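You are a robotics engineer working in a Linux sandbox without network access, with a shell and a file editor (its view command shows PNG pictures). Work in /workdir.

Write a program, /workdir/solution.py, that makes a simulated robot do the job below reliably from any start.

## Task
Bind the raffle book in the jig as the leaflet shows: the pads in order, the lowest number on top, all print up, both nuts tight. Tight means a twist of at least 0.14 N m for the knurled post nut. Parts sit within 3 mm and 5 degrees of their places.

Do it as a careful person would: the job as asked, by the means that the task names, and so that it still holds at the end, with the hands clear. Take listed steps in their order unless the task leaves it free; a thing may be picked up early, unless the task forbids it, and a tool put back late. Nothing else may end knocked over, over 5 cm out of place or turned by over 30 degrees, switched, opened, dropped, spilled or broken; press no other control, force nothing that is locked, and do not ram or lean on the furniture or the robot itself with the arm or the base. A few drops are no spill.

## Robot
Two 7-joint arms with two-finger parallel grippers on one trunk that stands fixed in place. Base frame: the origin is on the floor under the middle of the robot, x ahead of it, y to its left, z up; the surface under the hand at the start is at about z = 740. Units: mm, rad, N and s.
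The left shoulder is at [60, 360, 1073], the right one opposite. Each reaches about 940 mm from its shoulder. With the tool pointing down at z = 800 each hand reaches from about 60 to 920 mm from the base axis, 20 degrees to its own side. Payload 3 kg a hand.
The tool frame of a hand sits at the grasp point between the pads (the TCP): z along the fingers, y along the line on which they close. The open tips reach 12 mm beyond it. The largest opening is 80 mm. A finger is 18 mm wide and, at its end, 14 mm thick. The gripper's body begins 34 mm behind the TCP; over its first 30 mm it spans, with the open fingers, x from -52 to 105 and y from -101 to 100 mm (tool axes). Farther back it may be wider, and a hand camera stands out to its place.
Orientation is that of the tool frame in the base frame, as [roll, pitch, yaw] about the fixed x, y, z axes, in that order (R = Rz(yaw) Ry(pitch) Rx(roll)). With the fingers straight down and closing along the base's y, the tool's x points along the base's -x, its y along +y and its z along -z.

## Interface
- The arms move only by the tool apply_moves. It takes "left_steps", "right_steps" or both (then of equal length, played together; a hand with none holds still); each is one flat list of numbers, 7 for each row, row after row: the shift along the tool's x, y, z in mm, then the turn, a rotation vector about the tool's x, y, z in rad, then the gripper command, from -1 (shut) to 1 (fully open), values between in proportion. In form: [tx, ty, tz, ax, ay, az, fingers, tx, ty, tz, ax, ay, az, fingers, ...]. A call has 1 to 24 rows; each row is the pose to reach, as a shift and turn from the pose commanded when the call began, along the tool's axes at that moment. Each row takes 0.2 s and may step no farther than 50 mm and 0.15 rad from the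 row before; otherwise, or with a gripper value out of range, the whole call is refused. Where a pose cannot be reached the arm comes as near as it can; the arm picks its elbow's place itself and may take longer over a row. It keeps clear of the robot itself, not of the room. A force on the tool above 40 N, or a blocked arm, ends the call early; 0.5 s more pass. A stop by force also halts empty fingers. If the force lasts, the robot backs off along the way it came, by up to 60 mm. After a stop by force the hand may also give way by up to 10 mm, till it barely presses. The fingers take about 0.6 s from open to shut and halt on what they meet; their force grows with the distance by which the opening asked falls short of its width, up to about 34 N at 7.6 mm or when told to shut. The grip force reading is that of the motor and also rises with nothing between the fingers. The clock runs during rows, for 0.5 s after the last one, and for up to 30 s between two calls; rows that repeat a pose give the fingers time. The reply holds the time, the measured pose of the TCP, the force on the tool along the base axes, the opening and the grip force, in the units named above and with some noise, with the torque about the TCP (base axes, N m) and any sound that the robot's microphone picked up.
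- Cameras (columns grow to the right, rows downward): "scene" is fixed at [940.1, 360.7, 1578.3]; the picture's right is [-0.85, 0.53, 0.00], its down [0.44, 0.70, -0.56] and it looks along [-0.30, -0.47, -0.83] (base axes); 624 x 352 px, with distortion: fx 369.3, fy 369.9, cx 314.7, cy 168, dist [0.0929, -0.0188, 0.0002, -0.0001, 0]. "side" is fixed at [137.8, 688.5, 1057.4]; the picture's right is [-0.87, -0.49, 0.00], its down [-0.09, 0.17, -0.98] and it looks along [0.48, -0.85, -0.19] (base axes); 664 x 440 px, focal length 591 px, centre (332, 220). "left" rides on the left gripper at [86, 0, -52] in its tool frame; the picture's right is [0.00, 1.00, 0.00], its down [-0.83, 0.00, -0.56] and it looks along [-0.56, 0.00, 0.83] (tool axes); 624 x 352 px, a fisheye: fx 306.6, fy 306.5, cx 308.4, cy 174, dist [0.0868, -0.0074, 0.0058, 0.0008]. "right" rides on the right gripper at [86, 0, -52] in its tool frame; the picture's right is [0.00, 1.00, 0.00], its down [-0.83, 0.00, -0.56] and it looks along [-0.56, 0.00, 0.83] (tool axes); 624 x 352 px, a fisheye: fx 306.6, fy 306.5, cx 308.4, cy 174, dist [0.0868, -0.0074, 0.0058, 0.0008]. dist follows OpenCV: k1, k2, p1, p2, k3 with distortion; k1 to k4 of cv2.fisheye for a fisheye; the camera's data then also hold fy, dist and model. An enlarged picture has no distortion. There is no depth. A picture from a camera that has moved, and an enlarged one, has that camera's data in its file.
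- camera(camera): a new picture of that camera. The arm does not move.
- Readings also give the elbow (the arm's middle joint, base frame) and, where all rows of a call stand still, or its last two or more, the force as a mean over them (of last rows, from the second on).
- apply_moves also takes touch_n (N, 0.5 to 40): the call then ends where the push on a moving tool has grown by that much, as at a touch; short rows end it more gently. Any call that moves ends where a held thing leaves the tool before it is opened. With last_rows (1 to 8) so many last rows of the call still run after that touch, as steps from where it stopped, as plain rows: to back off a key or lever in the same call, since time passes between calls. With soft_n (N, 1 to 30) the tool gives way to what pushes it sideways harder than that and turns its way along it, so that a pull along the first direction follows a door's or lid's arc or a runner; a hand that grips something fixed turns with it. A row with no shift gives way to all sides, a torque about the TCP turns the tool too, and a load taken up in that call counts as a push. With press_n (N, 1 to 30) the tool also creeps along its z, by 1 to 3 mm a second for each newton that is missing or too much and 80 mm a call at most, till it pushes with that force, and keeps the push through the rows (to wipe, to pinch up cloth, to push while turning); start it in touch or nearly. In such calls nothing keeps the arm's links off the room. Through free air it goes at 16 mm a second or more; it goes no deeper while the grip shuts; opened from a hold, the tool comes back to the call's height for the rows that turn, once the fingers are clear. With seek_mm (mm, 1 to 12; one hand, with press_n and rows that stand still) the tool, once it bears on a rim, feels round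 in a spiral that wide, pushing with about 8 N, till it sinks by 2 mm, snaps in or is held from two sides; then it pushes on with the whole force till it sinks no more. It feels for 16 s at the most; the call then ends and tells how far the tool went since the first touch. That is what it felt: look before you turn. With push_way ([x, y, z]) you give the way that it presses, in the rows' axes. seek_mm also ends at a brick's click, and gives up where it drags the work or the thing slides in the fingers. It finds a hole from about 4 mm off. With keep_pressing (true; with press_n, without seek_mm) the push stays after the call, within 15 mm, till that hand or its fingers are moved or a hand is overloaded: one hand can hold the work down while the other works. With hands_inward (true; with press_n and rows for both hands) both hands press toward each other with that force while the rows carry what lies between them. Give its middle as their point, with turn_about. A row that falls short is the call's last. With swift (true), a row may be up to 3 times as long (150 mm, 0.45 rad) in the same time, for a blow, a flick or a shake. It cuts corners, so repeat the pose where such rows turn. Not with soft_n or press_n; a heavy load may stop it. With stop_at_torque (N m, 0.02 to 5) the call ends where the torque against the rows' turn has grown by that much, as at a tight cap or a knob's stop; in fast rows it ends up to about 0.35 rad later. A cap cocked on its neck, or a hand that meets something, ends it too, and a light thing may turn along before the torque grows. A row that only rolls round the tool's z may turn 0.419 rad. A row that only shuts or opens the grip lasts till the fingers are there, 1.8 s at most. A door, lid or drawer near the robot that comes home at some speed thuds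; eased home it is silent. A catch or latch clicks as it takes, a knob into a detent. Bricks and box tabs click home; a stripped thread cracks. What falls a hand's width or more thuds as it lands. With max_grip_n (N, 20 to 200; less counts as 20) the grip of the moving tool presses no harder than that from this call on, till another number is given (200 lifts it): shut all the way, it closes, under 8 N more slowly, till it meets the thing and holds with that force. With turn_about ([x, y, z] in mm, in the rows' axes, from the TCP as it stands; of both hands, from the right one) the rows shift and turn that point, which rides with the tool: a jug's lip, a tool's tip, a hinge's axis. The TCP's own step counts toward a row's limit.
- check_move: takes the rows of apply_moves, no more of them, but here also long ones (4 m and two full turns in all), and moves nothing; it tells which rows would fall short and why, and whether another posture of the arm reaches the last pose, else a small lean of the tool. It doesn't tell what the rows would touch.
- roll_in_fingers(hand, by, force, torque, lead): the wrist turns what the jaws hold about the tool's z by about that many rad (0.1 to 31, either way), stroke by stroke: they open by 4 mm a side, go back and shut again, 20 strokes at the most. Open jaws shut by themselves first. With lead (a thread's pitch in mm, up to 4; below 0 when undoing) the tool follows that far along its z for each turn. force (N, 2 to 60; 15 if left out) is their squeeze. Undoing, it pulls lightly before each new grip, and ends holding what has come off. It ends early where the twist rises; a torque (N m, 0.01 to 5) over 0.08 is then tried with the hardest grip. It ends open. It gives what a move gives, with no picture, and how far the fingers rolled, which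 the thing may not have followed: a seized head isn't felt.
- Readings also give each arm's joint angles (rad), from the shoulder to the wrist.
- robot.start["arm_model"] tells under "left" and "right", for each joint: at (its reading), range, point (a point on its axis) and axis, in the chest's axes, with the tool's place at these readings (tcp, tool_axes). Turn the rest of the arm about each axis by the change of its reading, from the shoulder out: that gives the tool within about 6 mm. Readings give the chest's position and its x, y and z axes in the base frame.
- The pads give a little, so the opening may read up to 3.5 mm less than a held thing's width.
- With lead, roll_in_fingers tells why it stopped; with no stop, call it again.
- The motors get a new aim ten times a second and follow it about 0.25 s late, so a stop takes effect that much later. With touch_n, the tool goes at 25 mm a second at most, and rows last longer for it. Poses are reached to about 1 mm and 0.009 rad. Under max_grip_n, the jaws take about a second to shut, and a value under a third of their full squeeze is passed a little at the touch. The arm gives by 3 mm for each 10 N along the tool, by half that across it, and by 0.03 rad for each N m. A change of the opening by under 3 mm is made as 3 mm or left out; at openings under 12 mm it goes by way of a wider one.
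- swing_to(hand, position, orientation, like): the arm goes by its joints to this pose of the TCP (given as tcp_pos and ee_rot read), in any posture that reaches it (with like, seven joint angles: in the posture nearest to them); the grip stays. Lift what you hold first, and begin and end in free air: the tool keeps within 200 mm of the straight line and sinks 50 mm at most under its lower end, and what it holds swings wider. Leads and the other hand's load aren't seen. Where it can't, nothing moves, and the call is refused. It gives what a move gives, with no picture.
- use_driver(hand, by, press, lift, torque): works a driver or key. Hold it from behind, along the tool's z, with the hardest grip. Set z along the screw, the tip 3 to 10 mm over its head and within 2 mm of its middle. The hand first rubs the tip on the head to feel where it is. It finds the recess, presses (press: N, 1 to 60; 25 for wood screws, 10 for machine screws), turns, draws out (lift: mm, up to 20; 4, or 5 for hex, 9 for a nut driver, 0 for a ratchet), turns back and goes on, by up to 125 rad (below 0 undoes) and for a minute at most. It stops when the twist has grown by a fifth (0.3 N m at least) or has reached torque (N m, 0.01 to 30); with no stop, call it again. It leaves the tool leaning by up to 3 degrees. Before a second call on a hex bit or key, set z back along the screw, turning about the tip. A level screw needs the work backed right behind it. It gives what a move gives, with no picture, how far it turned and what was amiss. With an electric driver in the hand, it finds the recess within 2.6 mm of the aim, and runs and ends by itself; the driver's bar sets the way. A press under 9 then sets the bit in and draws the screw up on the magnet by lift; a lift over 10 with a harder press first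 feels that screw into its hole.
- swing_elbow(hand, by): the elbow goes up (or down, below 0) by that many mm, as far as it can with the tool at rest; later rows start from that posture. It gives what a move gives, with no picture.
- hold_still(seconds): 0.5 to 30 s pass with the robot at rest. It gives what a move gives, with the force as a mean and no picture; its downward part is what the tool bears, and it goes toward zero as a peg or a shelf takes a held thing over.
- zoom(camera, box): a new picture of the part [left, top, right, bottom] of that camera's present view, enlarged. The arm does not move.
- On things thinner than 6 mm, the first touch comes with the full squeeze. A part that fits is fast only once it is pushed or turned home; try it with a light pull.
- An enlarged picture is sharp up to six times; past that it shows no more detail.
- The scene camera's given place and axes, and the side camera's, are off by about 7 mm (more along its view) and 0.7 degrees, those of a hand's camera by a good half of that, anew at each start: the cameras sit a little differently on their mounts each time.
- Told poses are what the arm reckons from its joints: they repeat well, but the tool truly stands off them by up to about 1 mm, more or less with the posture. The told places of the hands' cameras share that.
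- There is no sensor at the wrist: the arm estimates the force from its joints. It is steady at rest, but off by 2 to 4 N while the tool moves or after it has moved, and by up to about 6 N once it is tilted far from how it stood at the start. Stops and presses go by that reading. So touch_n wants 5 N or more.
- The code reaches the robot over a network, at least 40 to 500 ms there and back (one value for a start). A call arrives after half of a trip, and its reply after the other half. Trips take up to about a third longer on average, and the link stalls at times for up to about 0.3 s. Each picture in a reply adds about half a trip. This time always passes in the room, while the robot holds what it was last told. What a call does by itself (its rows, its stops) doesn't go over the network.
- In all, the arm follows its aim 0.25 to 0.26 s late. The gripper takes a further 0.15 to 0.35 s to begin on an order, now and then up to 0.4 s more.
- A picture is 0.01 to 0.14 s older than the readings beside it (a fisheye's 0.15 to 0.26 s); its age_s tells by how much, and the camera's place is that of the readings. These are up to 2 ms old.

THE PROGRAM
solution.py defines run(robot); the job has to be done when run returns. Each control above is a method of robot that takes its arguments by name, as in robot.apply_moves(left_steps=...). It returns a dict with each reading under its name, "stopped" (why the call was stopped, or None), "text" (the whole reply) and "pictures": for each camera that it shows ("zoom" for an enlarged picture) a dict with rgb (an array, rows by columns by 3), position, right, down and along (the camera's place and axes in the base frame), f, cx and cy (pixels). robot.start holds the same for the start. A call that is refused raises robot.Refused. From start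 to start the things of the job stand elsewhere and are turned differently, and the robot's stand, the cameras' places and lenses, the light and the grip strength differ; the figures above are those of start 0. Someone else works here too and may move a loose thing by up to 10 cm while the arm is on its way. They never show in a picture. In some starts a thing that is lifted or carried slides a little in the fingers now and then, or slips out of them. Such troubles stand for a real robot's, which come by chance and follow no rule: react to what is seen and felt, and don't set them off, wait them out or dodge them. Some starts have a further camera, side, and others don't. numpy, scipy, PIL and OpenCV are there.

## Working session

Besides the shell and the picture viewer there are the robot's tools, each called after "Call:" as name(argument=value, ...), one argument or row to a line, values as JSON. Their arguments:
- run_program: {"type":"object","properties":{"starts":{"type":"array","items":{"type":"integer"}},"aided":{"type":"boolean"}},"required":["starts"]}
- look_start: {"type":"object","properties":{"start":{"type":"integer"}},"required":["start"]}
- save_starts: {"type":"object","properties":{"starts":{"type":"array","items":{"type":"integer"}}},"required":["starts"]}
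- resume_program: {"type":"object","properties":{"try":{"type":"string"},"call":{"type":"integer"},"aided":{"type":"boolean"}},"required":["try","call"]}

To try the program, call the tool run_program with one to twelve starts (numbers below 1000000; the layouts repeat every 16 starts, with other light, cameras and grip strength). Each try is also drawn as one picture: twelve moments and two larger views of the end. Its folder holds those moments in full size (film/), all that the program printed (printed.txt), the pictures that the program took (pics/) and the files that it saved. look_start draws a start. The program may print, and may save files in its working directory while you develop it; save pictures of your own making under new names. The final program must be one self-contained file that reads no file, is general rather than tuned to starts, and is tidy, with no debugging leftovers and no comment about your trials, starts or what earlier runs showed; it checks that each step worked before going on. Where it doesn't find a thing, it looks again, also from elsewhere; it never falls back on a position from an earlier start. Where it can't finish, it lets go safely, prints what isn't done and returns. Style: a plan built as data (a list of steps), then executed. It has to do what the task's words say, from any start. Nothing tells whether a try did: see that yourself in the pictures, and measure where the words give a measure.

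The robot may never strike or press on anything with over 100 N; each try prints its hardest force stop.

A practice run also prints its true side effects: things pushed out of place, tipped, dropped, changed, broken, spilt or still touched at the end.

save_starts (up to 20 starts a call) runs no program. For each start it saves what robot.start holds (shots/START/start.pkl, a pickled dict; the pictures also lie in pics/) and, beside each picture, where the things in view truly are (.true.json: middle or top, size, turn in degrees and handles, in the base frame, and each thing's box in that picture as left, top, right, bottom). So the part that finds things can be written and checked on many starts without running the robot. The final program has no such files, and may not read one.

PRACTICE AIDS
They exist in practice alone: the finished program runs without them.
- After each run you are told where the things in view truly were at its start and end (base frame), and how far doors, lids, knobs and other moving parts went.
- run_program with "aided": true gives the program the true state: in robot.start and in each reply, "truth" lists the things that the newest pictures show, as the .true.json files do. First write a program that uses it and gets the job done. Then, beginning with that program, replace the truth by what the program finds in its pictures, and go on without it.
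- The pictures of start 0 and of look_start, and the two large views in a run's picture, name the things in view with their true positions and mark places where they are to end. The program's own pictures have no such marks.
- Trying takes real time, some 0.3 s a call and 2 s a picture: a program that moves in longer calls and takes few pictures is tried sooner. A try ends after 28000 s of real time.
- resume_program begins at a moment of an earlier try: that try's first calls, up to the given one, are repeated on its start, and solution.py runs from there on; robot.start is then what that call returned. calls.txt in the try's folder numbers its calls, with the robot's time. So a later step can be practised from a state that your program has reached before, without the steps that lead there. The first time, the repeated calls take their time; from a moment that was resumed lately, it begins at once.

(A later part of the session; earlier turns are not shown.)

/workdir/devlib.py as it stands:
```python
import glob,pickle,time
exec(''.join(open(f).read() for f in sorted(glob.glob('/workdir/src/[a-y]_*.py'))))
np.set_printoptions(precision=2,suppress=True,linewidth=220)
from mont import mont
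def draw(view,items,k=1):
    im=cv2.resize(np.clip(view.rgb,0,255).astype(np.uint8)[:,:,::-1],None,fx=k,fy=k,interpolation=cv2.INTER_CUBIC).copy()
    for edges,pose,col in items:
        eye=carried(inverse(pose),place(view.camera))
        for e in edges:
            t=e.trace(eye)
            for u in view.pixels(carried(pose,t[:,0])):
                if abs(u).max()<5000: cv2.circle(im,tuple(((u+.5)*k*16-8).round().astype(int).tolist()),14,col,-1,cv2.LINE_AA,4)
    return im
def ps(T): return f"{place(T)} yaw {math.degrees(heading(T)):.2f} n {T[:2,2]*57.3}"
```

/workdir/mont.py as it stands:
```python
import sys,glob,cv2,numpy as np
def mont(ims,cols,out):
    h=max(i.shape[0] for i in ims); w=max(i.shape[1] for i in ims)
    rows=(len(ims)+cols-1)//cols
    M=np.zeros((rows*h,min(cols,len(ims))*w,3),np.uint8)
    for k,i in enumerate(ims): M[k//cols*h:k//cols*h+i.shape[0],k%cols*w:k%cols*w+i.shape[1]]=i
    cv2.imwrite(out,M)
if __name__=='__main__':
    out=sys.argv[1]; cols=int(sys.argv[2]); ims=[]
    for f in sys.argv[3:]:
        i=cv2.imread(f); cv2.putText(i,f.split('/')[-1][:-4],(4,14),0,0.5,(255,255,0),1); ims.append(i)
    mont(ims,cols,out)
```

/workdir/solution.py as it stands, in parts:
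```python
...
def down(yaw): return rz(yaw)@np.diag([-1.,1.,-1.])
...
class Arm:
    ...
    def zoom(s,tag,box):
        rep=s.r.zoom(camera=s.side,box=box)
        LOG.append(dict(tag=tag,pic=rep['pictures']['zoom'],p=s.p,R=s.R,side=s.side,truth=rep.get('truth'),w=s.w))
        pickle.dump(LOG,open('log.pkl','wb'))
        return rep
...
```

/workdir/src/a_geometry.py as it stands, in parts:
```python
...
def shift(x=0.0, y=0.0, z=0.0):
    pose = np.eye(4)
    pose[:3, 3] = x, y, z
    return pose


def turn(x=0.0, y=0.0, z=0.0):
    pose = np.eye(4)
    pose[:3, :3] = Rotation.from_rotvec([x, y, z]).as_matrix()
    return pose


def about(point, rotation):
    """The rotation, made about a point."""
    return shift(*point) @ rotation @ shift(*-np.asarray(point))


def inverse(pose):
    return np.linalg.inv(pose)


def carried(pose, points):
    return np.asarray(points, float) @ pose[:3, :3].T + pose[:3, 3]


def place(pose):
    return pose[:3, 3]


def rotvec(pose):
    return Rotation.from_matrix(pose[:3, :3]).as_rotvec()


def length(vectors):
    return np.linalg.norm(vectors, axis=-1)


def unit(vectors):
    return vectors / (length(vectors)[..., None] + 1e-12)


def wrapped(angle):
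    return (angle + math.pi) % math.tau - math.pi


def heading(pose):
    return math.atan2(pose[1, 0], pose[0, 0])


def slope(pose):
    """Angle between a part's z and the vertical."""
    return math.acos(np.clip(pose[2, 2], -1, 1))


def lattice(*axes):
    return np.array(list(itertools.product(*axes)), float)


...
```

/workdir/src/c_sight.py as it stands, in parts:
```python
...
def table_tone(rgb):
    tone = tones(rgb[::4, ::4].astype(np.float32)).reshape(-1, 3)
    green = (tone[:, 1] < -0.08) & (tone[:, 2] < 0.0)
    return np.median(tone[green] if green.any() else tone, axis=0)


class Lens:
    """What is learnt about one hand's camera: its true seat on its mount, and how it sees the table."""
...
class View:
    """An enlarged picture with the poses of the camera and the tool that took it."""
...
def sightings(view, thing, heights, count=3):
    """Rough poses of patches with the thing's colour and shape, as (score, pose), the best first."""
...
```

```bash
cd /workdir && cat > src/d_arms.py <<'EOF'
# ---------------------------------------------------------------------- arms


class Trouble(Exception):
    """Something did not go as meant; the step can be tried again."""


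SHOULDER = np.array([60.0, 360.0, 0.0])
REACH, WRIST_BACK, WRIST_ASIDE = 712.0, 207.0, 88.0
TWIST_LIMIT = 2.62
ROW_SHIFT, ROW_TURN, ROWS_PER_CALL = 40.0, 0.14, 22
FULL_OPENING = 80.0
TOUCH = 6.0
SCATTER = np.diag(np.square([0.32] * 3 + [0.003] * 3))
UNSURE = np.diag(np.square([2.0] * 3 + [0.01] * 3))
CAMERA = shift(86, 0, -52) @ turn(y=-0.595)


def upright(yaw):
    """The tool with its fingers straight down."""
    return turn(z=yaw) @ DOWN


def lean_of(tool):
    """The rotation vector that tips a tool from straight down to its pose."""
    return unit(np.cross([0, 0, -1], tool[:3, 2])) * slope(DOWN @ tool)


def raised(pose, by):
    return shift(z=by) @ pose


def adjoint(pose):
    rotation = pose[:3, :3]
    return np.block([[rotation, np.cross(place(pose), rotation.T).T], [np.zeros((3, 3)), rotation]])


class Arm:
    """One arm, its gripper and its camera.

    Rows count from the commanded pose, which is never told. aim is the estimate of it, kept by a Kalman
    filter from the readings, which scatter round it; doubt is that estimate's covariance.
    """

    def __init__(self, robot, side):
        self.robot, self.side = robot, side
        self.sign = 1 if side == "left" else -1
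        start = robot.start
        self.shoulder = start["chest position"] + SHOULDER * [1, self.sign, 1] @ np.array(start["chest axes"])
        self.fisheye = start["pictures"][side]
        self.lens = Lens()
        self.jig = None
        self.rest(start)
        self.opening = self.width

    def read(self, reply):
        self.pose = shift(*reply[f"{self.side}_tcp_pos"])
        self.pose[:3, :3] = Rotation.from_euler("xyz", reply[f"{self.side}_ee_rot"]).as_matrix()
        self.width = reply[f"{self.side}_width"]
        self.force = np.array(reply[f"{self.side}_contact_force"])

    def rest(self, reply):
        """Take in a reply after which the commanded pose is known only from the reading."""
        self.read(reply)
        self.aim, self.doubt = self.pose, UNSURE

    def follow(self, reply, goal):
        """Take in a reply to rows that ran to their end."""
        self.read(reply)
        carry = adjoint(inverse(goal) @ self.aim)
        doubt = carry @ self.doubt @ carry.T
        miss = np.r_[place(inverse(goal) @ self.pose), rotvec(inverse(goal) @ self.pose)]
        if miss @ np.linalg.solve(doubt + SCATTER, miss) > 40:
            return self.rest(reply)
        gain = doubt @ np.linalg.inv(doubt + SCATTER)
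        mend = gain @ miss
        self.aim, self.doubt = goal @ shift(*mend[:3]) @ turn(*mend[3:]), doubt - gain @ doubt + SCATTER / 200

    def azimuth(self, point):
        return math.atan2(point[1] - self.shoulder[1], point[0] - self.shoulder[0])

    def middle_yaw(self, point):
        """The tool's yaw at a point when the last joint is in the middle of its range."""
        return self.azimuth(point) - self.sign * math.pi / 4

    def twist(self, tool):
        yaw = heading(turn(*-lean_of(tool)) @ tool @ DOWN)
        return wrapped(yaw - self.middle_yaw(place(tool)))

    def stretch(self, tool):
        wrist = place(tool) - WRIST_BACK * tool[:3, 2] - self.shoulder
        along = wrist @ tool[:3, 2]
        return math.hypot(along, length(wrist - along * tool[:3, 2]) - WRIST_ASIDE)

    def reaches(self, tool):
        return self.stretch(tool) < REACH and abs(self.twist(tool)) < TWIST_LIMIT

    def path(self, goal, stride):
        """Poses from the aim to the goal, turning the way round that the last joint allows."""
        first, last = (np.r_[place(pose), lean_of(pose), self.twist(pose) + self.middle_yaw(place(pose))]
                       for pose in (self.aim, goal))
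        way = last - first
        count = max(1, length(way[:3]) / stride, (1.6 * length(way[3:6]) + abs(way[6])) / ROW_TURN)
        return [shift(*at[:3]) @ turn(*at[3:6]) @ upright(at[6])
                for at in np.linspace(first, last, math.ceil(count) + 1)[1:]]

    def play(self, poses, **options):
        """Run through poses; gives the reason of an early stop, or None."""
        for first in range(0, len(poses), ROWS_PER_CALL):
            batch = poses[first:first + ROWS_PER_CALL]
            steps = [inverse(self.aim) @ pose for pose in batch]
            fingers = 2 * min(self.opening / FULL_OPENING, 1.0) - 1
            rows = [float(value) for step in steps for value in (*place(step), *rotvec(step), fingers)]
            reply = self.robot.apply_moves(**{f"{self.side}_steps": rows}, **options)
            if reply["stopped"]:
                self.rest(reply)
                if "left the tool" in reply["stopped"]:
                    raise Trouble("the part slipped out of the fingers")
                return reply["stopped"]
            self.follow(reply, batch[-1])
        return None

    def go(self, goal, stride=ROW_SHIFT):
        """Move through free air."""
        for _ in range(3):
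            stop = self.play(self.path(goal, stride) + [goal])
            if stop:
                raise Trouble(f"the {self.side} arm was stopped: {stop}")
            off = inverse(goal) @ self.pose
            if length(place(off)) < 3 and length(rotvec(off)) < 0.02:
                return
        raise Trouble(f"the {self.side} arm falls short of its goal")

    def feel(self, goal, stride):
        """Move till the goal or a touch; gives how far short of the goal the tool has stopped."""
        stop = self.play(self.path(goal, stride), touch_n=TOUCH)
        return length(place(goal) - place(self.pose)) if stop else 0.0

    def grip(self, opening):
        self.opening = opening
        self.play([self.aim] * 2)

    def rise(self, z, stride=ROW_SHIFT):
        if place(self.aim)[2] < z - 2:
            self.go(raised(self.aim, z - place(self.aim)[2]), stride)

    def look(self, points):
        """An enlarged picture that takes in these points."""
        lens = self.fisheye
        local = carried(inverse(self.pose @ CAMERA), points)
        angle = np.arctan2(length(local[:, :2]), local[:, 2])
        radius = lens["f"] * angle * (1 + lens["dist"][0] * angle ** 2)
        pixels = radius[:, None] * unit(local[:, [1, 0]] * [1, -1]) + [lens["cx"], lens["cy"]]
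        low, high = pixels.min(0) - 12, pixels.max(0) + 12
        size = np.array(lens["rgb"].shape[1::-1])
        top, bottom = np.clip(low[1], 0, size[1] - 20), np.clip(high[1], 20, size[1])
        half = max(55, (high[0] - low[0]) / 2, *(abs(row - (top + bottom) / 2) for row in (low[1], high[1])))
        half = min(half, 260)
        middle = np.clip((low[0] + high[0]) / 2, half, size[0] - half)
        box = [int(value) for value in (middle - half, top, middle + half, bottom)]
        return View(self.robot.zoom(camera=self.side, box=box)["pictures"]["zoom"], self.lens, self.pose)

    def viewpoint(self, target, distance, yaw=0.0, tilt=0.595, aside=0.0):
        """A tool pose from which the camera looks at the target, leaned toward the shoulder if need be.

        yaw counts from the arm's azimuth, toward the roomier side; at the default tilt the camera looks down.
        """
        azimuth = self.azimuth(target)
        camera = shift(*target) @ upright(azimuth - self.sign * yaw) @ turn(aside, tilt) @ turn(y=-0.595)
        tool = camera @ shift(z=-distance) @ inverse(CAMERA)
        across = np.array([math.sin(azimuth), -math.cos(azimuth), 0])
        for lean in np.arange(0, 0.9, 0.05):
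            leaned = about(target, turn(*lean * across)) @ tool
            if self.reaches(leaned):
                return leaned
        return None

EOF
cat > build.py <<'EOF'
import glob,sys
parts=sorted(glob.glob('/workdir/src/[a-y]_*.py'))+sys.argv[1:]
open('/workdir/solution.py','w').write('\n'.join(open(f).read().rstrip('\n')+'\n' for f in parts))
EOF
mkdir -p exp && cat > exp/cal.py <<'EOF'
import pickle
np.set_printoptions(precision=2,suppress=True,linewidth=220)
def run(robot):
    arms=[Arm(robot,s) for s in ('left','right')]
    LOG=[]
    tr=robot.start['truth']; jig=None
    for a in arms: a.go(shift(480,a.sign*480,1020)@upright(0))
    for a in arms:
        a.go(a.viewpoint(np.array([620,a.sign*190-40,750]),420))
        v=a.look(lattice([340,900],[a.sign*190-320,a.sign*190+240],[750]))
        LOG.append(dict(side=a.side,tag='survey',view=v))
        s=sightings(v,JIG,[752]); print([(round(x,2),place(p)) for x,p in s])
        if jig is None or s[0][0]>0.5: jig=shift(*place(s[0][1]))@turn(z=-math.pi/2)
        c=place(jig); pts=carried(jig,lattice([-115,115],[-60,60],[0]))
        poses=[a.viewpoint(c,*x) for x in ((250,0,0.595,0),(380,0,0.595,0),(250,0,0,0),(250,0,0.5,0.45),(250,0,0.5,-0.45),(250,-1.5,0.2,0),(250,1.5,0.2,0),(250,1.5,0.7,0),(250,3.0,0.3,0),(250,3.0,0.0,0))]
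        w=upright(-a.sign*math.pi/2)
        poses+=[shift(*c+[0,0,z])@w@shift(x) for z,x in ((130,8),(130,-50),(95,8))]
        for i,p in enumerate(poses):
            if p is None: print(i,'none'); continue
            print(i,place(p),round(a.stretch(p)),round(a.twist(p),2),lean_of(p))
            try: a.go(p)
            except Trouble as t: print(t)
            print('   err',place(a.pose)-place(p),place(a.aim)-place(p),rotvec(inverse(p)@a.pose)*1000,rotvec(inverse(p)@a.aim)*1000,a.force)
            LOG.append(dict(side=a.side,tag=i,view=a.look(pts)))
        a.rise(900); a.go(shift(480,a.sign*480,1020)@upright(0))
    pickle.dump([dict(side=l['side'],tag=l['tag'],**{k:(v.round().astype(np.uint8) if k=='rgb' else v) for k,v in l['view'].__dict__.items() if k!='lens'}) for l in LOG],open('log.pkl','wb'))
EOF
python build.py exp/cal.py && python -c "import solution"
```

```text
(no output)
```

Call:
run_program(
  starts=[1,6,5],
  aided=true,
)

```text
start 1: the program ran to its end; ended at 96 s after 64 calls; force stops 0; side effects: none; picture: runs/010_start1/film.png
truly, at the start (base frame, mm): back board with posts middle [456.0, 78.0, 785.0], turned 33.0 degrees; orange ticket pad middle [600.0, -406.0, 756.0], turned -81.0 degrees; blue ticket pad middle [695.0, 154.0, 756.0], turned -93.0 degrees; green ticket pad middle [514.0, -417.0, 756.0], turned -82.0 degrees; pink ticket pad middle [608.0, 156.0, 756.0], turned -90.0 degrees; yellow ticket pad middle [687.0, -395.0, 756.0], turned -85.0 degrees; white ticket pad middle [782.0, 152.0, 756.0], turned -90.0 degrees; lettered cover board middle [773.0, -385.0, 754.0], turned -83.0 degrees; clamp strip middle [743.0, -149.0, 754.0], turned -80.0 degrees; knurled post nut middle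 [730.0, -45.0, 746.0], turned -29.0 degrees; knurled post nut middle [488.0, -126.0, 746.0], turned -44.0 degrees; strip rest middle [743.0, -149.0, 746.0], turned -80.0 degrees; pad rest middle [651.0, 155.0, 746.0], turned -91.0 degrees; pad rest middle [643.0, -401.0, 746.0], turned -83.0 degrees; leaflet middle [974.0, -120.0, 873.0], turned -90.0 degrees
truly, at the end (base frame, mm): back board with posts middle [456.0, 78.0, 785.0], turned 33.0 degrees; orange ticket pad middle [600.0, -406.0, 756.0], turned -81.0 degrees; blue ticket pad middle [695.0, 154.0, 756.0], turned -93.0 degrees; green ticket pad middle [514.0, -417.0, 756.0], turned -82.0 degrees; pink ticket pad middle [608.0, 156.0, 756.0], turned -90.0 degrees; yellow ticket pad middle [687.0, -395.0, 756.0], turned -85.0 degrees; white ticket pad middle [782.0, 152.0, 756.0], turned -90.0 degrees; lettered cover board middle [773.0, -385.0, 754.0], turned -83.0 degrees; clamp strip middle [743.0, -149.0, 754.0], turned -80.0 degrees; knurled post nut middle [730.0, -45.0, 746.0], turned -29.0 degrees; knurled post nut middle [488.0, -126.0, 746.0], turned -44.0 degrees; pad rest middle [643.0, -401.0, 746.0], turned -83.0 degrees
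06.  882.] 630 -0.08 [-0. -0. -0.]
   err [ 0.5 -0.4  0.4] [ 0.06 -0.04  0.04] [-1.59  2.   -3.2 ] [-0.23  0.05 -0.16] [ 3.  -0.7 -0.6]
11 [ 606. -164.  882.] 669 -0.02 [-0. -0. -0.]
   err [-0.2 -0.4 -0.5] [-0.01 -0.03 -0.06] [-1.59  3.   -2.2 ] [-0.08  0.24 -0.06] [2.  0.  0.6]
12 [ 606. -106.  847.] 630 -0.08 [-0. -0. -0.]
   err [-0.2 -0.1  0.2] [-0.02 -0.    0.02] [-1.59  2.   -2.2 ] [-0.03  0.09 -0.13] [ 1.9 -1.5  0.5]
[(0.87, array([ 602., -122.,  752.])), (0.44, array([ 602., -194.,  752.])), (0.43, array([602., -50., 752.]))]
0 [ 640.52 -105.08  910.73] 680 -0.79 [-0.24  0.54  0.  ]
   err [0.08 0.48 0.77] [0.09 0.26 0.46] [ 1.81 -3.    2.64] [-0.5  -1.12 -0.39] [-0.7  0.6  0.7]
1 [ 640.52 -105.08 1040.73] 703 -0.79 [-0.24  0.54  0.  ]
   err [-0.72  0.28  1.47] [-0.28  0.07  0.51] [-0.18 -5.    2.64] [ 0.07 -1.48 -0.56] [-0.7  0.7  1.3]
2 [ 552.44 -143.76  907.04] 452 -0.79 [ 0. -0.  0.]
   err [ 0.16 -0.34  0.76] [ 0.02 -0.07  0.17] [1.59 0.   0.18] [-0.06  0.15 -0.02] [0.  0.3 0.3]
3 [595.81 -47.74 898.33] 656 -0.9 [-0.61  0.28  0.  ]
   err [-0.51  0.24 -0.03] [-0.16  0.07  0.04] [-3.42  0.74 -1.74] [-0.34  0.21 -0.62] [ 0.8  0.3 -0.2]
4 [ 652.49 -176.81  898.33] 656 -0.67 [0.21 0.64 0.  ]
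   err [ 0.11 -0.49  0.27] [ 0.01 -0.11  0.05] [-0.68  0.64  4.06] [ 0.08 -0.06  0.44] [-1.1  0.3  1.9]
5 [ 591.64 -102.31  914.7 ] 508 -2.32 [0.18 0.09 0.  ]
   err [-0.14  0.01 -0.2 ] [-0.02  0.   -0.03] [2.92 1.01 3.3 ] [0.29 0.1  0.23] [2.4 0.  0.4]
6 [ 609.48 -142.95  914.7 ] 508 0.75 [-0.19 -0.07 -0.  ]
   err [-0.28  0.05 -0.1 ] [-0.03  0.01 -0.01] [ 1.15 -1.   -2.76] [ 0.05 -0.08 -0.19] [0.4 1.2 0.4]
7 [582.33 -66.93 905.45] 550 0.62 [-0.66 -0.24 -0.  ]
   err [0.07 0.03 0.35] [0.01 0.01 0.07] [ 2.19 -4.    1.68] [ 0.12 -0.39  0.12] [2.  0.2 0.6]
8 [ 607.68 -120.42  916.11] 453 2.22 [ 0.08 -0.29  0.  ]
   err [0.02 0.22 0.59] [0.   0.02 0.06] [1.54 0.   0.17] [0.14 0.02 0.02] [1.  0.3 0.6]
9 [ 654.13 -107.45  907.04] 559 2.23 [-0.  0.  0.]
   err [-0.33 -0.05  0.26] [-0.04 -0.    0.02] [ 1.59 -2.    0.18] [ 0.13 -0.11 -0.  ] [1.2 0.  0. ]
10 [ 602. -130.  882.] 501 0.38 [ 0. -0.  0.]
   err [0.3 0.1 0.1] [0.03 0.01 0.01] [-1.59  2.    0.21] [-0.05  0.11  0.01] [0.9 0.1 1. ]
11 [602. -72. 882.] 526 0.3 [ 0. -0.  0.]
   err [ 0.4  0.3 -0.1] [ 0.04  0.02 -0.01] [-1.59  2.   -1.79] [-0.03  0.1   0.01] [2.3 0.1 0.2]
12 [ 602. -130.  847.] 501 0.38 [ 0. -0.  0.]
   err [0.  0.3 0.2] [-0.01  0.03  0.02] [-1.59  0.   -1.8 ] [-0.12 -0.09 -0.1 ] [0.5 1.5 0.2]

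start 6: the program ran to its end; ended at 103 s after 66 calls; force stops 0; side effects: none; picture: runs/010_start6/film.png
truly, at the start (base frame, mm): back board with posts middle [545.0, -47.0, 784.0], turned -39.0 degrees; orange ticket pad middle [674.0, -405.0, 756.0], turned -73.0 degrees; blue ticket pad middle [773.0, 97.0, 756.0], turned -95.0 degrees; green ticket pad middle [590.0, -428.0, 756.0], turned -73.0 degrees; pink ticket pad middle [686.0, 101.0, 756.0], turned -91.0 degrees; yellow ticket pad middle [758.0, -381.0, 756.0], turned -76.0 degrees; white ticket pad middle [860.0, 93.0, 756.0], turned -92.0 degrees; lettered cover board middle [842.0, -358.0, 754.0], turned -74.0 degrees; clamp strip middle [834.0, -156.0, 754.0], turned -87.0 degrees; knurled post nut middle [572.0, -269.0, 746.0], turned -3.0 degrees; knurled post nut middle [688.0, -13.0, 746.0], turned -68.0 degrees; pad rest middle [716.0, -393.0, 746.0], turned -74.0 degrees; pad rest middle [729.0, 99.0, 746.0], turned -93.0 degrees; strip rest middle [834.0, -156.0, 746.0], turned -87.0 degrees
truly, at the end (base frame, mm): back board with posts middle [545.0, -47.0, 784.0], turned -39.0 degrees; orange ticket pad middle [674.0, -405.0, 756.0], turned -73.0 degrees; blue ticket pad middle [773.0, 97.0, 756.0], turned -95.0 degrees; green ticket pad middle [590.0, -428.0, 756.0], turned -73.0 degrees; pink ticket pad middle [686.0, 101.0, 756.0], turned -91.0 degrees; yellow ticket pad middle [758.0, -381.0, 756.0], turned -76.0 degrees; white ticket pad middle [860.0, 93.0, 756.0], turned -92.0 degrees; lettered cover board middle [842.0, -358.0, 754.0], turned -74.0 degrees; clamp strip middle [834.0, -156.0, 754.0], turned -87.0 degrees; knurled post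 nut middle [572.0, -269.0, 746.0], turned -3.0 degrees; knurled post nut middle [688.0, -13.0, 746.0], turned -68.0 degrees; pad rest middle [716.0, -393.0, 746.0], turned -74.0 degrees
] [-0.01 -0.34  0.09] [ 1.2  1.3 -0.1]
11 [ 656. -224.  882.] 747 -0.01 [-0. -0. -0.]
the left arm falls short of its goal
   err [-2.1 36.8 -0.5] [-2.1 36.8 -0.5] [-3.59  0.01 -3.2 ] [-3.59  0.01 -3.2 ] [ 1.5 -0.6  0. ]
12 [ 656. -166.  847.] 707 -0.06 [-0. -0. -0.]
   err [0.6 0.2 0.6] [0.59 0.19 0.58] [ 1.6 -3.   5.8] [ 1.43 -2.7   5.34] [1.4 0.5 0.9]
[(0.76, array([ 656., -178.,  752.])), (0.37, array([ 656., -106.,  752.])), (0.35, array([ 656., -258.,  752.]))]
0 [ 696.24 -165.72  910.73] 711 -0.79 [-0.17  0.57  0.  ]
   err [ 0.66 -0.18  0.47] [ 0.52 -0.19  0.25] [ 3.   -2.99  3.85] [ 0.75 -1.93  1.4 ] [-0.7  1.   0.3]
1 [ 682.39 -169.95 1042.47] 709 -0.79 [-0.16  0.52  0.  ]
   err [-0.19 -0.45  0.23] [-0.02 -0.15  0.09] [-2.95 -1.    2.25] [-0.52 -0.17  0.1 ] [-0.1  1.1  0.2]
2 [ 604.23 -193.8   907.04] 483 -0.79 [ 0. -0.  0.]
   err [ 0.27 -0.3   0.56] [ 0.1  -0.09  0.09] [ 3.59 -2.    1.63] [ 0.52 -0.37  0.12] [-1.1  0.   1.9]
3 [ 658.56 -103.52  898.33] 686 -0.89 [-0.58  0.35  0.  ]
   err [-0.16 -0.08  0.17] [-0.04  0.01  0.06] [-2.62 -1.72  0.02] [-0.24 -0.09 -0.16] [-0.5  1.5 -0.5]
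4 [ 699.71 -238.35  898.33] 686 -0.68 [0.28 0.61 0.  ]
   err [ 0.09 -0.45 -0.03] [ 0.   -0.07 -0.02] [-2.1   2.07 -0.75] [-0.13  0.13  0.13] [1.4 1.1 0.4]
5 [ 648.02 -157.23  914.7 ] 539 -2.32 [0.19 0.07 0.  ]
   err [ 0.38 -0.07 -0.3 ] [ 0.06 -0.01 -0.04] [-0.17  2.   -1.16] [-0.07  0.01  0.01] [-0.3  0.6  2.3]
6 [ 660.97 -199.68  914.7 ] 539 0.75 [-0.19 -0.04 -0.  ]
   err [ 0.53  0.18 -0.1 ] [ 0.06  0.03 -0.01] [ 0.47 -4.    0.62] [ 0.06 -0.28  0.04] [-1.7  0.2  0.9]
7 [ 642.93 -121.    905.45] 579 0.62 [-0.68 -0.16 -0.  ]
   err [-0.13  0.4  -0.05] [-0.01  0.05 -0.  ] [-1.29  0.    2.01] [-0.09 -0.05  0.1 ] [-1.5  0.2  1.2]
8 [ 661.82 -177.09  916.11] 485 2.22 [ 0.05 -0.3   0.  ]
   err [ 0.08 -1.01 -0.41] [ 0.01 -0.11 -0.04] [-0.18  0.    2.51] [-0.1  -0.03  0.2 ] [-1.2 -0.7  0.9]
9 [ 709.48 -169.66  907.04] 590 2.23 [-0.  0.  0.]
   err [-0.08  0.26 -0.74] [-0.01  0.03 -0.08] [ 0.59 -0.   -0.37] [ 0.07 -0.25 -0.09] [-1.5 -1.4  1.4]
10 [ 656. -186.  882.] 533 0.5 [ 0. -0.  0.]
   err [ 0.  -0.2 -0.5] [-0.   -0.02 -0.05] [-0.41  2.    3.2 ] [-0.01  0.16  0.2 ] [ 0.2 -0.3  0.1]
11 [ 656. -128.  882.] 552 0.41 [ 0. -0.  0.]
   err [0.  0.4 0.3] [0.   0.03 0.02] [-1.6   4.    2.21] [-0.13  0.09  0.16] [-0.8 -0.5  0.5]
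12 [ 656. -186.  847.] 533 0.5 [ 0. -0.  0.]
   err [-0.7  0.3  0.1] [-0.09  0.03  0.01] [-1.59 -0.    0.2 ] [-0.38 -0.11  0.08] [-1.2  0.5  1.9]

start 5: the program ran to its end; ended at 109 s after 64 calls; force stops 0; side effects: none; picture: runs/010_start5/film.png
truly, at the start (base frame, mm): back board with posts middle [537.0, 13.0, 789.0], turned 143.0 degrees; orange ticket pad middle [546.0, -288.0, 756.0], turned -85.0 degrees; blue ticket pad middle [655.0, 205.0, 756.0], turned -94.0 degrees; green ticket pad middle [459.0, -294.0, 756.0], turned -86.0 degrees; pink ticket pad middle [568.0, 208.0, 756.0], turned -90.0 degrees; yellow ticket pad middle [633.0, -283.0, 756.0], turned -89.0 degrees; white ticket pad middle [742.0, 203.0, 756.0], turned -91.0 degrees; lettered cover board middle [720.0, -278.0, 754.0], turned -87.0 degrees; clamp strip middle [755.0, -92.0, 754.0], turned -56.0 degrees; knurled post nut middle [657.0, 100.0, 746.0], turned 67.0 degrees; pad rest middle [589.0, -286.0, 746.0], turned -87.0 degrees; pad rest middle [611.0, 207.0, 746.0], turned -92.0 degrees; strip rest middle [755.0, -92.0, 746.0], turned -56.0 degrees
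truly, at the end (base frame, mm): back board with posts middle [537.0, 13.0, 789.0], turned 143.0 degrees; orange ticket pad middle [546.0, -288.0, 756.0], turned -85.0 degrees; blue ticket pad middle [655.0, 205.0, 756.0], turned -94.0 degrees; green ticket pad middle [459.0, -294.0, 756.0], turned -86.0 degrees; pink ticket pad middle [568.0, 208.0, 756.0], turned -90.0 degrees; yellow ticket pad middle [633.0, -283.0, 756.0], turned -89.0 degrees; white ticket pad middle [742.0, 203.0, 756.0], turned -91.0 degrees; lettered cover board middle [720.0, -278.0, 754.0], turned -87.0 degrees; clamp strip middle [755.0, -92.0, 754.0], turned -56.0 degrees; knurled post nut middle [657.0, 100.0, 746.0], turned 67.0 degrees; pad rest middle [589.0, -286.0, 746.0], turned -87.0 degrees; pad rest middle [611.0, 207.0, 746.0], turned -92.0 degrees
882.] 566 -0.19 [-0. -0. -0.]
   err [ 0.  -0.4  0.1] [ 0.   -0.04  0.01] [-1.59 -2.   -0.21] [-0.1  -0.18 -0.02] [ 2.6 -0.9  0.4]
11 [600. -66. 882.] 600 -0.12 [-0. -0. -0.]
   err [ 0.1 -0.3  0. ] [ 0.01 -0.03  0.  ] [-1.59 -0.    1.8 ] [-0.14 -0.04  0.08] [0.6 1.4 0. ]
12 [600.  -8. 847.] 566 -0.19 [-0. -0. -0.]
   err [0.5 0.3 0.5] [0.06 0.03 0.04] [-1.59 -2.    1.79] [-0.3   0.01  0.16] [ 1.1 -0.8 -1.6]
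[(0.68, array([612., -26., 752.])), (0.33, array([610., -98., 752.])), (0.28, array([616.,  46., 752.]))]
0 [634.26 -12.54 914.14] 695 -0.79 [-0.26  0.42  0.  ]
   err [ 0.84 -0.26  0.26] [ 0.65 -0.13  0.15] [-1.  -3.   1.1] [-0.02 -1.11  1.29] [-1.8  0.5 -0.7]
1 [ 623.16  -19.25 1043.49] 707 -0.79 [-0.26  0.42  0.  ]
   err [0.94 0.05 0.21] [ 0.38 -0.01  0.08] [ 0.52 -1.    1.98] [-0.68  0.2   0.58] [-1.7  1.7  0.4]
2 [565.68 -54.01 907.04] 505 -0.79 [ 0. -0.  0.]
   err [ 0.12 -0.09  0.36] [ 0.04 -0.03  0.06] [ 3.59 -0.   -0.75] [ 0.22 -0.15 -0.04] [-0.1 -0.9  0.2]
3 [596.23  46.83 898.33] 708 -0.89 [-0.64  0.2   0.  ]
   err [-0.03  0.27 -0.33] [-0.05  0.03 -0.09] [ 3.41 -0.9  -4.81] [ 0.31 -0.04 -0.21] [-1.3  0.6 -0.7]
4 [669.17 -73.8  898.33] 708 -0.68 [0.13 0.66 0.  ]
   err [-0.17 -0.2   0.37] [-0.01 -0.04  0.08] [4.68 0.09 0.83] [ 0.45 -0.19  0.06] [-1.3 -0.1 -1.7]
5 [599.17  -7.82 914.7 ] 561 -2.32 [0.16 0.12 0.  ]
   err [ 0.73 -0.28  0.5 ] [ 0.13 -0.03  0.08] [-1.48  1.    4.35] [-0.18  0.13  0.41] [-0.3 -1.3  1.1]
6 [622.14 -45.8  914.7 ] 561 0.75 [-0.18 -0.09 -0.  ]
   err [ 0.36 -0.3  -0.5 ] [ 0.05 -0.04 -0.06] [ 0.54 -1.    0.25] [0.02 0.   0.04] [-0.2 -0.6  1. ]
7 [585.36  26.06 905.45] 601 0.63 [-0.62 -0.32 -0.  ]
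   err [ 0.24 -0.16 -0.35] [ 0.05 -0.02 -0.07] [-3.05  4.    1.72] [-0.18  0.41  0.16] [-1.2 -1.1  0.5]
8 [617.42 -23.69 916.11] 507 2.22 [ 0.12 -0.28  0.  ]
   err [ 0.38 -0.21 -0.11] [ 0.04 -0.02 -0.01] [ 0.22 -3.    1.2 ] [ 0.01 -0.22  0.13] [-0.8 -0.6  1. ]
9 [661.81  -4.81 907.04] 612 2.23 [-0.  0.  0.]
   err [-0.41  0.01 -0.24] [-0.05  0.01 -0.03] [ 1.59 -0.   -0.75] [ 0.12 -0.12 -0.09] [-0.2 -0.1  2.2]
10 [612. -34. 882.] 553 0.25 [ 0. -0.  0.]
   err [0.1 0.6 0. ] [ 0.01  0.07 -0.  ] [ 1.59 -3.    1.21] [ 0.12 -0.28  0.08] [ 0.1 -1.   1. ]
11 [612.  24. 882.] 585 0.18 [ 0. -0.  0.]
   err [ 0.1  0.1 -0.4] [ 0.01  0.01 -0.04] [ 0.59 -2.    0.2 ] [ 0.07 -0.03  0.04] [-0.8 -0.1  0.9]
12 [612. -34. 847.] 554 0.25 [ 0. -0.  0.]
   err [0.2 0.3 0.2] [0.03 0.04 0.01] [ 1.59 -3.    0.21] [ 0.17 -0.25 -0.  ] [-0.8 -1.   1.6]
```

```bash
cd /workdir && cat >> devlib.py <<'EOF'
def views_of(path,side,lens=None):
    lens=lens or Lens(); out={}
    for l in pickle.load(open(path,'rb')):
        if l['side']!=side: continue
        v=View.__new__(View); v.__dict__.update(l); v.rgb=v.rgb.astype(np.float32); v.lens=lens
        if lens.table is None: lens.table=table_tone(v.rgb)
        out[l['tag']]=v
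    return out
EOF
cat > t2.py <<'EOF'
from devlib import *
ims=[]
for s in (1,6,5):
  for side in ('left','right'):
    V=views_of(f'runs/010_start{s}/log.pkl',side); lens=V['survey'].lens
    J=shift(*place(sightings(V['survey'],JIG,[752])[0][1]))@turn(z=-math.pi/2)
    ks=[k for k in V if k!='survey']; A=[V[k] for k in ks]
    f=fit(JIG.edges,A,J,WIDE,LEVEL,True); print(s,side,'all',ps(f.pose),f.support,place(lens.seat),rotvec(lens.seat)*1000)
    f=fit(JIG.edges[1:],A,f.pose,NARROW,LEVEL,True); print('   screws',ps(f.pose),f.support,place(lens.seat),rotvec(lens.seat)*1000)
    r=[inverse(f.pose)@fit(JIG.edges[1:],[V[k]],f.pose,NARROW,LEVEL).pose for k in ks]
    print(np.array([[*place(x),math.degrees(heading(x))] for x in r]).T)
    if s==6: ims+=[cv2.resize(draw(V[k],[(JIG.edges,f.pose,(255,255,0))]),(400,400),interpolation=cv2.INTER_AREA) for k in list(V)[:14] if k not in (1,9)]
mont(ims,6,'v/a.png')
EOF
python t2.py
```

```text
1 left all [ 604.52 -120.06  749.35] yaw -90.06 n [ 0.   -0.02] {'outline': 0.7452547452547452, 'screws': 0.5817307692307693} [-4.09  2.29  5.92] [ 5.66 -1.08  7.2 ]
   screws [ 604.42 -120.14  750.38] yaw -89.85 n [ 0.   -0.03] {'screws': 0.7331730769230769} [-3.93  1.93  4.08] [ 4.38 -1.77  2.57]
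[[-0.41 -0.2   0.11 -0.13  0.08  0.5   0.7  -0.05 -0.14 -0.52  0.5   0.94 -0.02]
 [ 0.37 -0.08  0.1  -0.44 -0.49 -0.17  0.06 -0.    0.45  0.    0.3  -0.4   0.5 ]
 [ 0.73  0.65 -0.26 -0.69  0.29  0.67  0.38 -0.11  0.2   0.01 -0.14  0.07 -0.48]
 [ 0.04 -0.04  0.01 -0.03 -0.13  0.08  0.11 -0.11  0.12  0.02 -0.14  0.02  0.09]]
1 right all [ 605.1  -120.1   750.94] yaw -90.18 n [-0.01 -0.  ] {'outline': 0.8576423576423576, 'screws': 0.6646634615384616} [-0.72  0.67 -0.06] [-5.39  0.1   2.7 ]
   screws [ 605.1  -120.12  752.17] yaw -90.12 n [-0.01 -0.01] {'screws': 0.8882211538461539} [-0.8   0.69 -1.77] [-5.61  0.56  1.46]
[[-0.16  0.01 -0.03  0.44  0.14 -0.07  0.02 -0.12 -0.26  0.13  0.18 -0.29  0.03]
 [-0.02 -0.13  0.22  0.02  0.24  0.31  0.23 -0.07 -0.18  0.45  0.11  0.13 -0.06]
 [ 0.28  0.11 -0.11 -0.28 -0.09 -0.    0.15 -0.27  0.03 -0.05 -0.12  0.28 -0.05]
 [-0.02 -0.   -0.02 -0.01 -0.01  0.03 -0.15  0.   -0.14 -0.1   0.07 -0.01 -0.02]]
6 left all [ 654.92 -170.31  751.17] yaw -90.07 n [-0.02  0.02] {'outline': 0.8236763236763237, 'screws': 0.4675480769230769} [ 0.52 -0.67  6.38] [-4.87  2.87  8.27]
   screws [ 654.89 -170.26  751.96] yaw -90.01 n [-0.02  0.02] {'screws': 0.6790865384615384} [ 0.83 -1.45  4.71] [-6.93  1.64  7.63]
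[[-0.17 -0.07  0.22  0.12  0.06  0.12 -0.1  -0.13 -0.06  0.43 -0.24  0.07 -0.43]
 [ 0.03 -0.11  0.11 -0.05  0.15  0.06  0.11 -0.32  0.39  0.72 -0.02  0.21 -0.06]
 [ 0.1   0.23  0.15 -0.23  0.06 -0.26  0.04 -0.13  0.02  0.72 -0.14  0.46 -0.12]
 [ 0.05  0.   -0.01 -0.02  0.01 -0.05  0.01 -0.04  0.02 -0.02 -0.14 -0.05 -0.08]]
6 right all [ 654.2  -170.76  751.13] yaw -89.88 n [-0.01  0.01] {'outline': 0.8021978021978022, 'screws': 0.4230769230769231} [ 4.19 -0.55  7.91] [-2.68  3.95 -5.91]
   screws [ 654.32 -170.91  752.23] yaw -90.01 n [-0.01  0.02] {'screws': 0.5637019230769231} [ 3.82 -0.28  6.54] [-1.53  5.15 -3.  ]
[[ 0.05  0.14 -0.33  0.43 -0.53 -0.02 -0.2  -0.13 -0.59  0.    0.16  0.4  -0.07]
 [ 0.64 -0.02  0.23  0.25  0.11  0.02  0.5  -0.07 -0.45 -0.14  0.24  0.2   0.09]
 [-0.41 -0.72 -0.41  0.09 -0.34  0.1  -0.31 -0.15 -0.22  0.02 -0.63 -0.38 -0.56]
 [-0.01 -0.03 -0.01  0.06 -0.02  0.07 -0.11  0.01  0.06 -0.04  0.05  0.01 -0.  ]]
5 left all [605.66 -20.69 751.91] yaw -90.01 n [-0.   -0.01] {'outline': 0.7177822177822177, 'screws': 0.7524038461538461} [ 3.18  3.81 -1.9 ] [-6.96 -3.98 -1.58]
   screws [605.59 -20.49 752.53] yaw -89.98 n [-0.01  0.  ] {'screws': 0.8846153846153846} [ 2.94  4.08 -3.02] [-5.54 -3.24 -1.54]
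[[-0.03  0.13  0.11 -0.2  -0.22 -0.08 -0.49  0.24  0.07 -0.21 -0.14  0.08  0.18]
 [ 0.28 -0.08 -0.25 -0.17  0.37  0.16  0.18 -0.05  0.02  0.17 -0.11  0.22 -0.28]
 [ 0.17 -0.17  0.11 -0.16  0.01  0.04  0.22  0.57 -0.15 -0.45  0.11  0.21  0.13]
 [ 0.01 -0.07  0.01 -0.08  0.   -0.01  0.01 -0.06 -0.04 -0.15 -0.06  0.04 -0.02]]
5 right all [605.46 -20.51 751.16] yaw -90.11 n [-0.01 -0.  ] {'outline': 0.8291708291708292, 'screws': 0.6081730769230769} [-0.19 -2.9  -5.52] [ 3.26  1.86 -2.16]
   screws [605.35 -20.41 752.57] yaw -90.07 n [-0.01  0.01] {'screws': 0.9266826923076923} [-0.39 -3.   -7.63] [ 2.83  2.66 -2.22]
[[ 0.    0.14 -0.04 -0.01 -0.18 -0.1  -0.13 -0.06  0.26 -0.15 -0.02 -0.07  0.02]
 [-0.2  -0.04  0.13 -0.32  0.29  0.15  0.14  0.05  0.16 -0.29  0.02  0.08  0.07]
 [ 0.03 -0.26  0.21 -0.19 -0.32  0.18 -0.11  0.1   0.2  -0.11 -0.43  0.09 -0.07]
 [-0.03 -0.03  0.02 -0.02 -0.01  0.01 -0.03 -0.05 -0.15 -0.01  0.05  0.01  0.02]]
```

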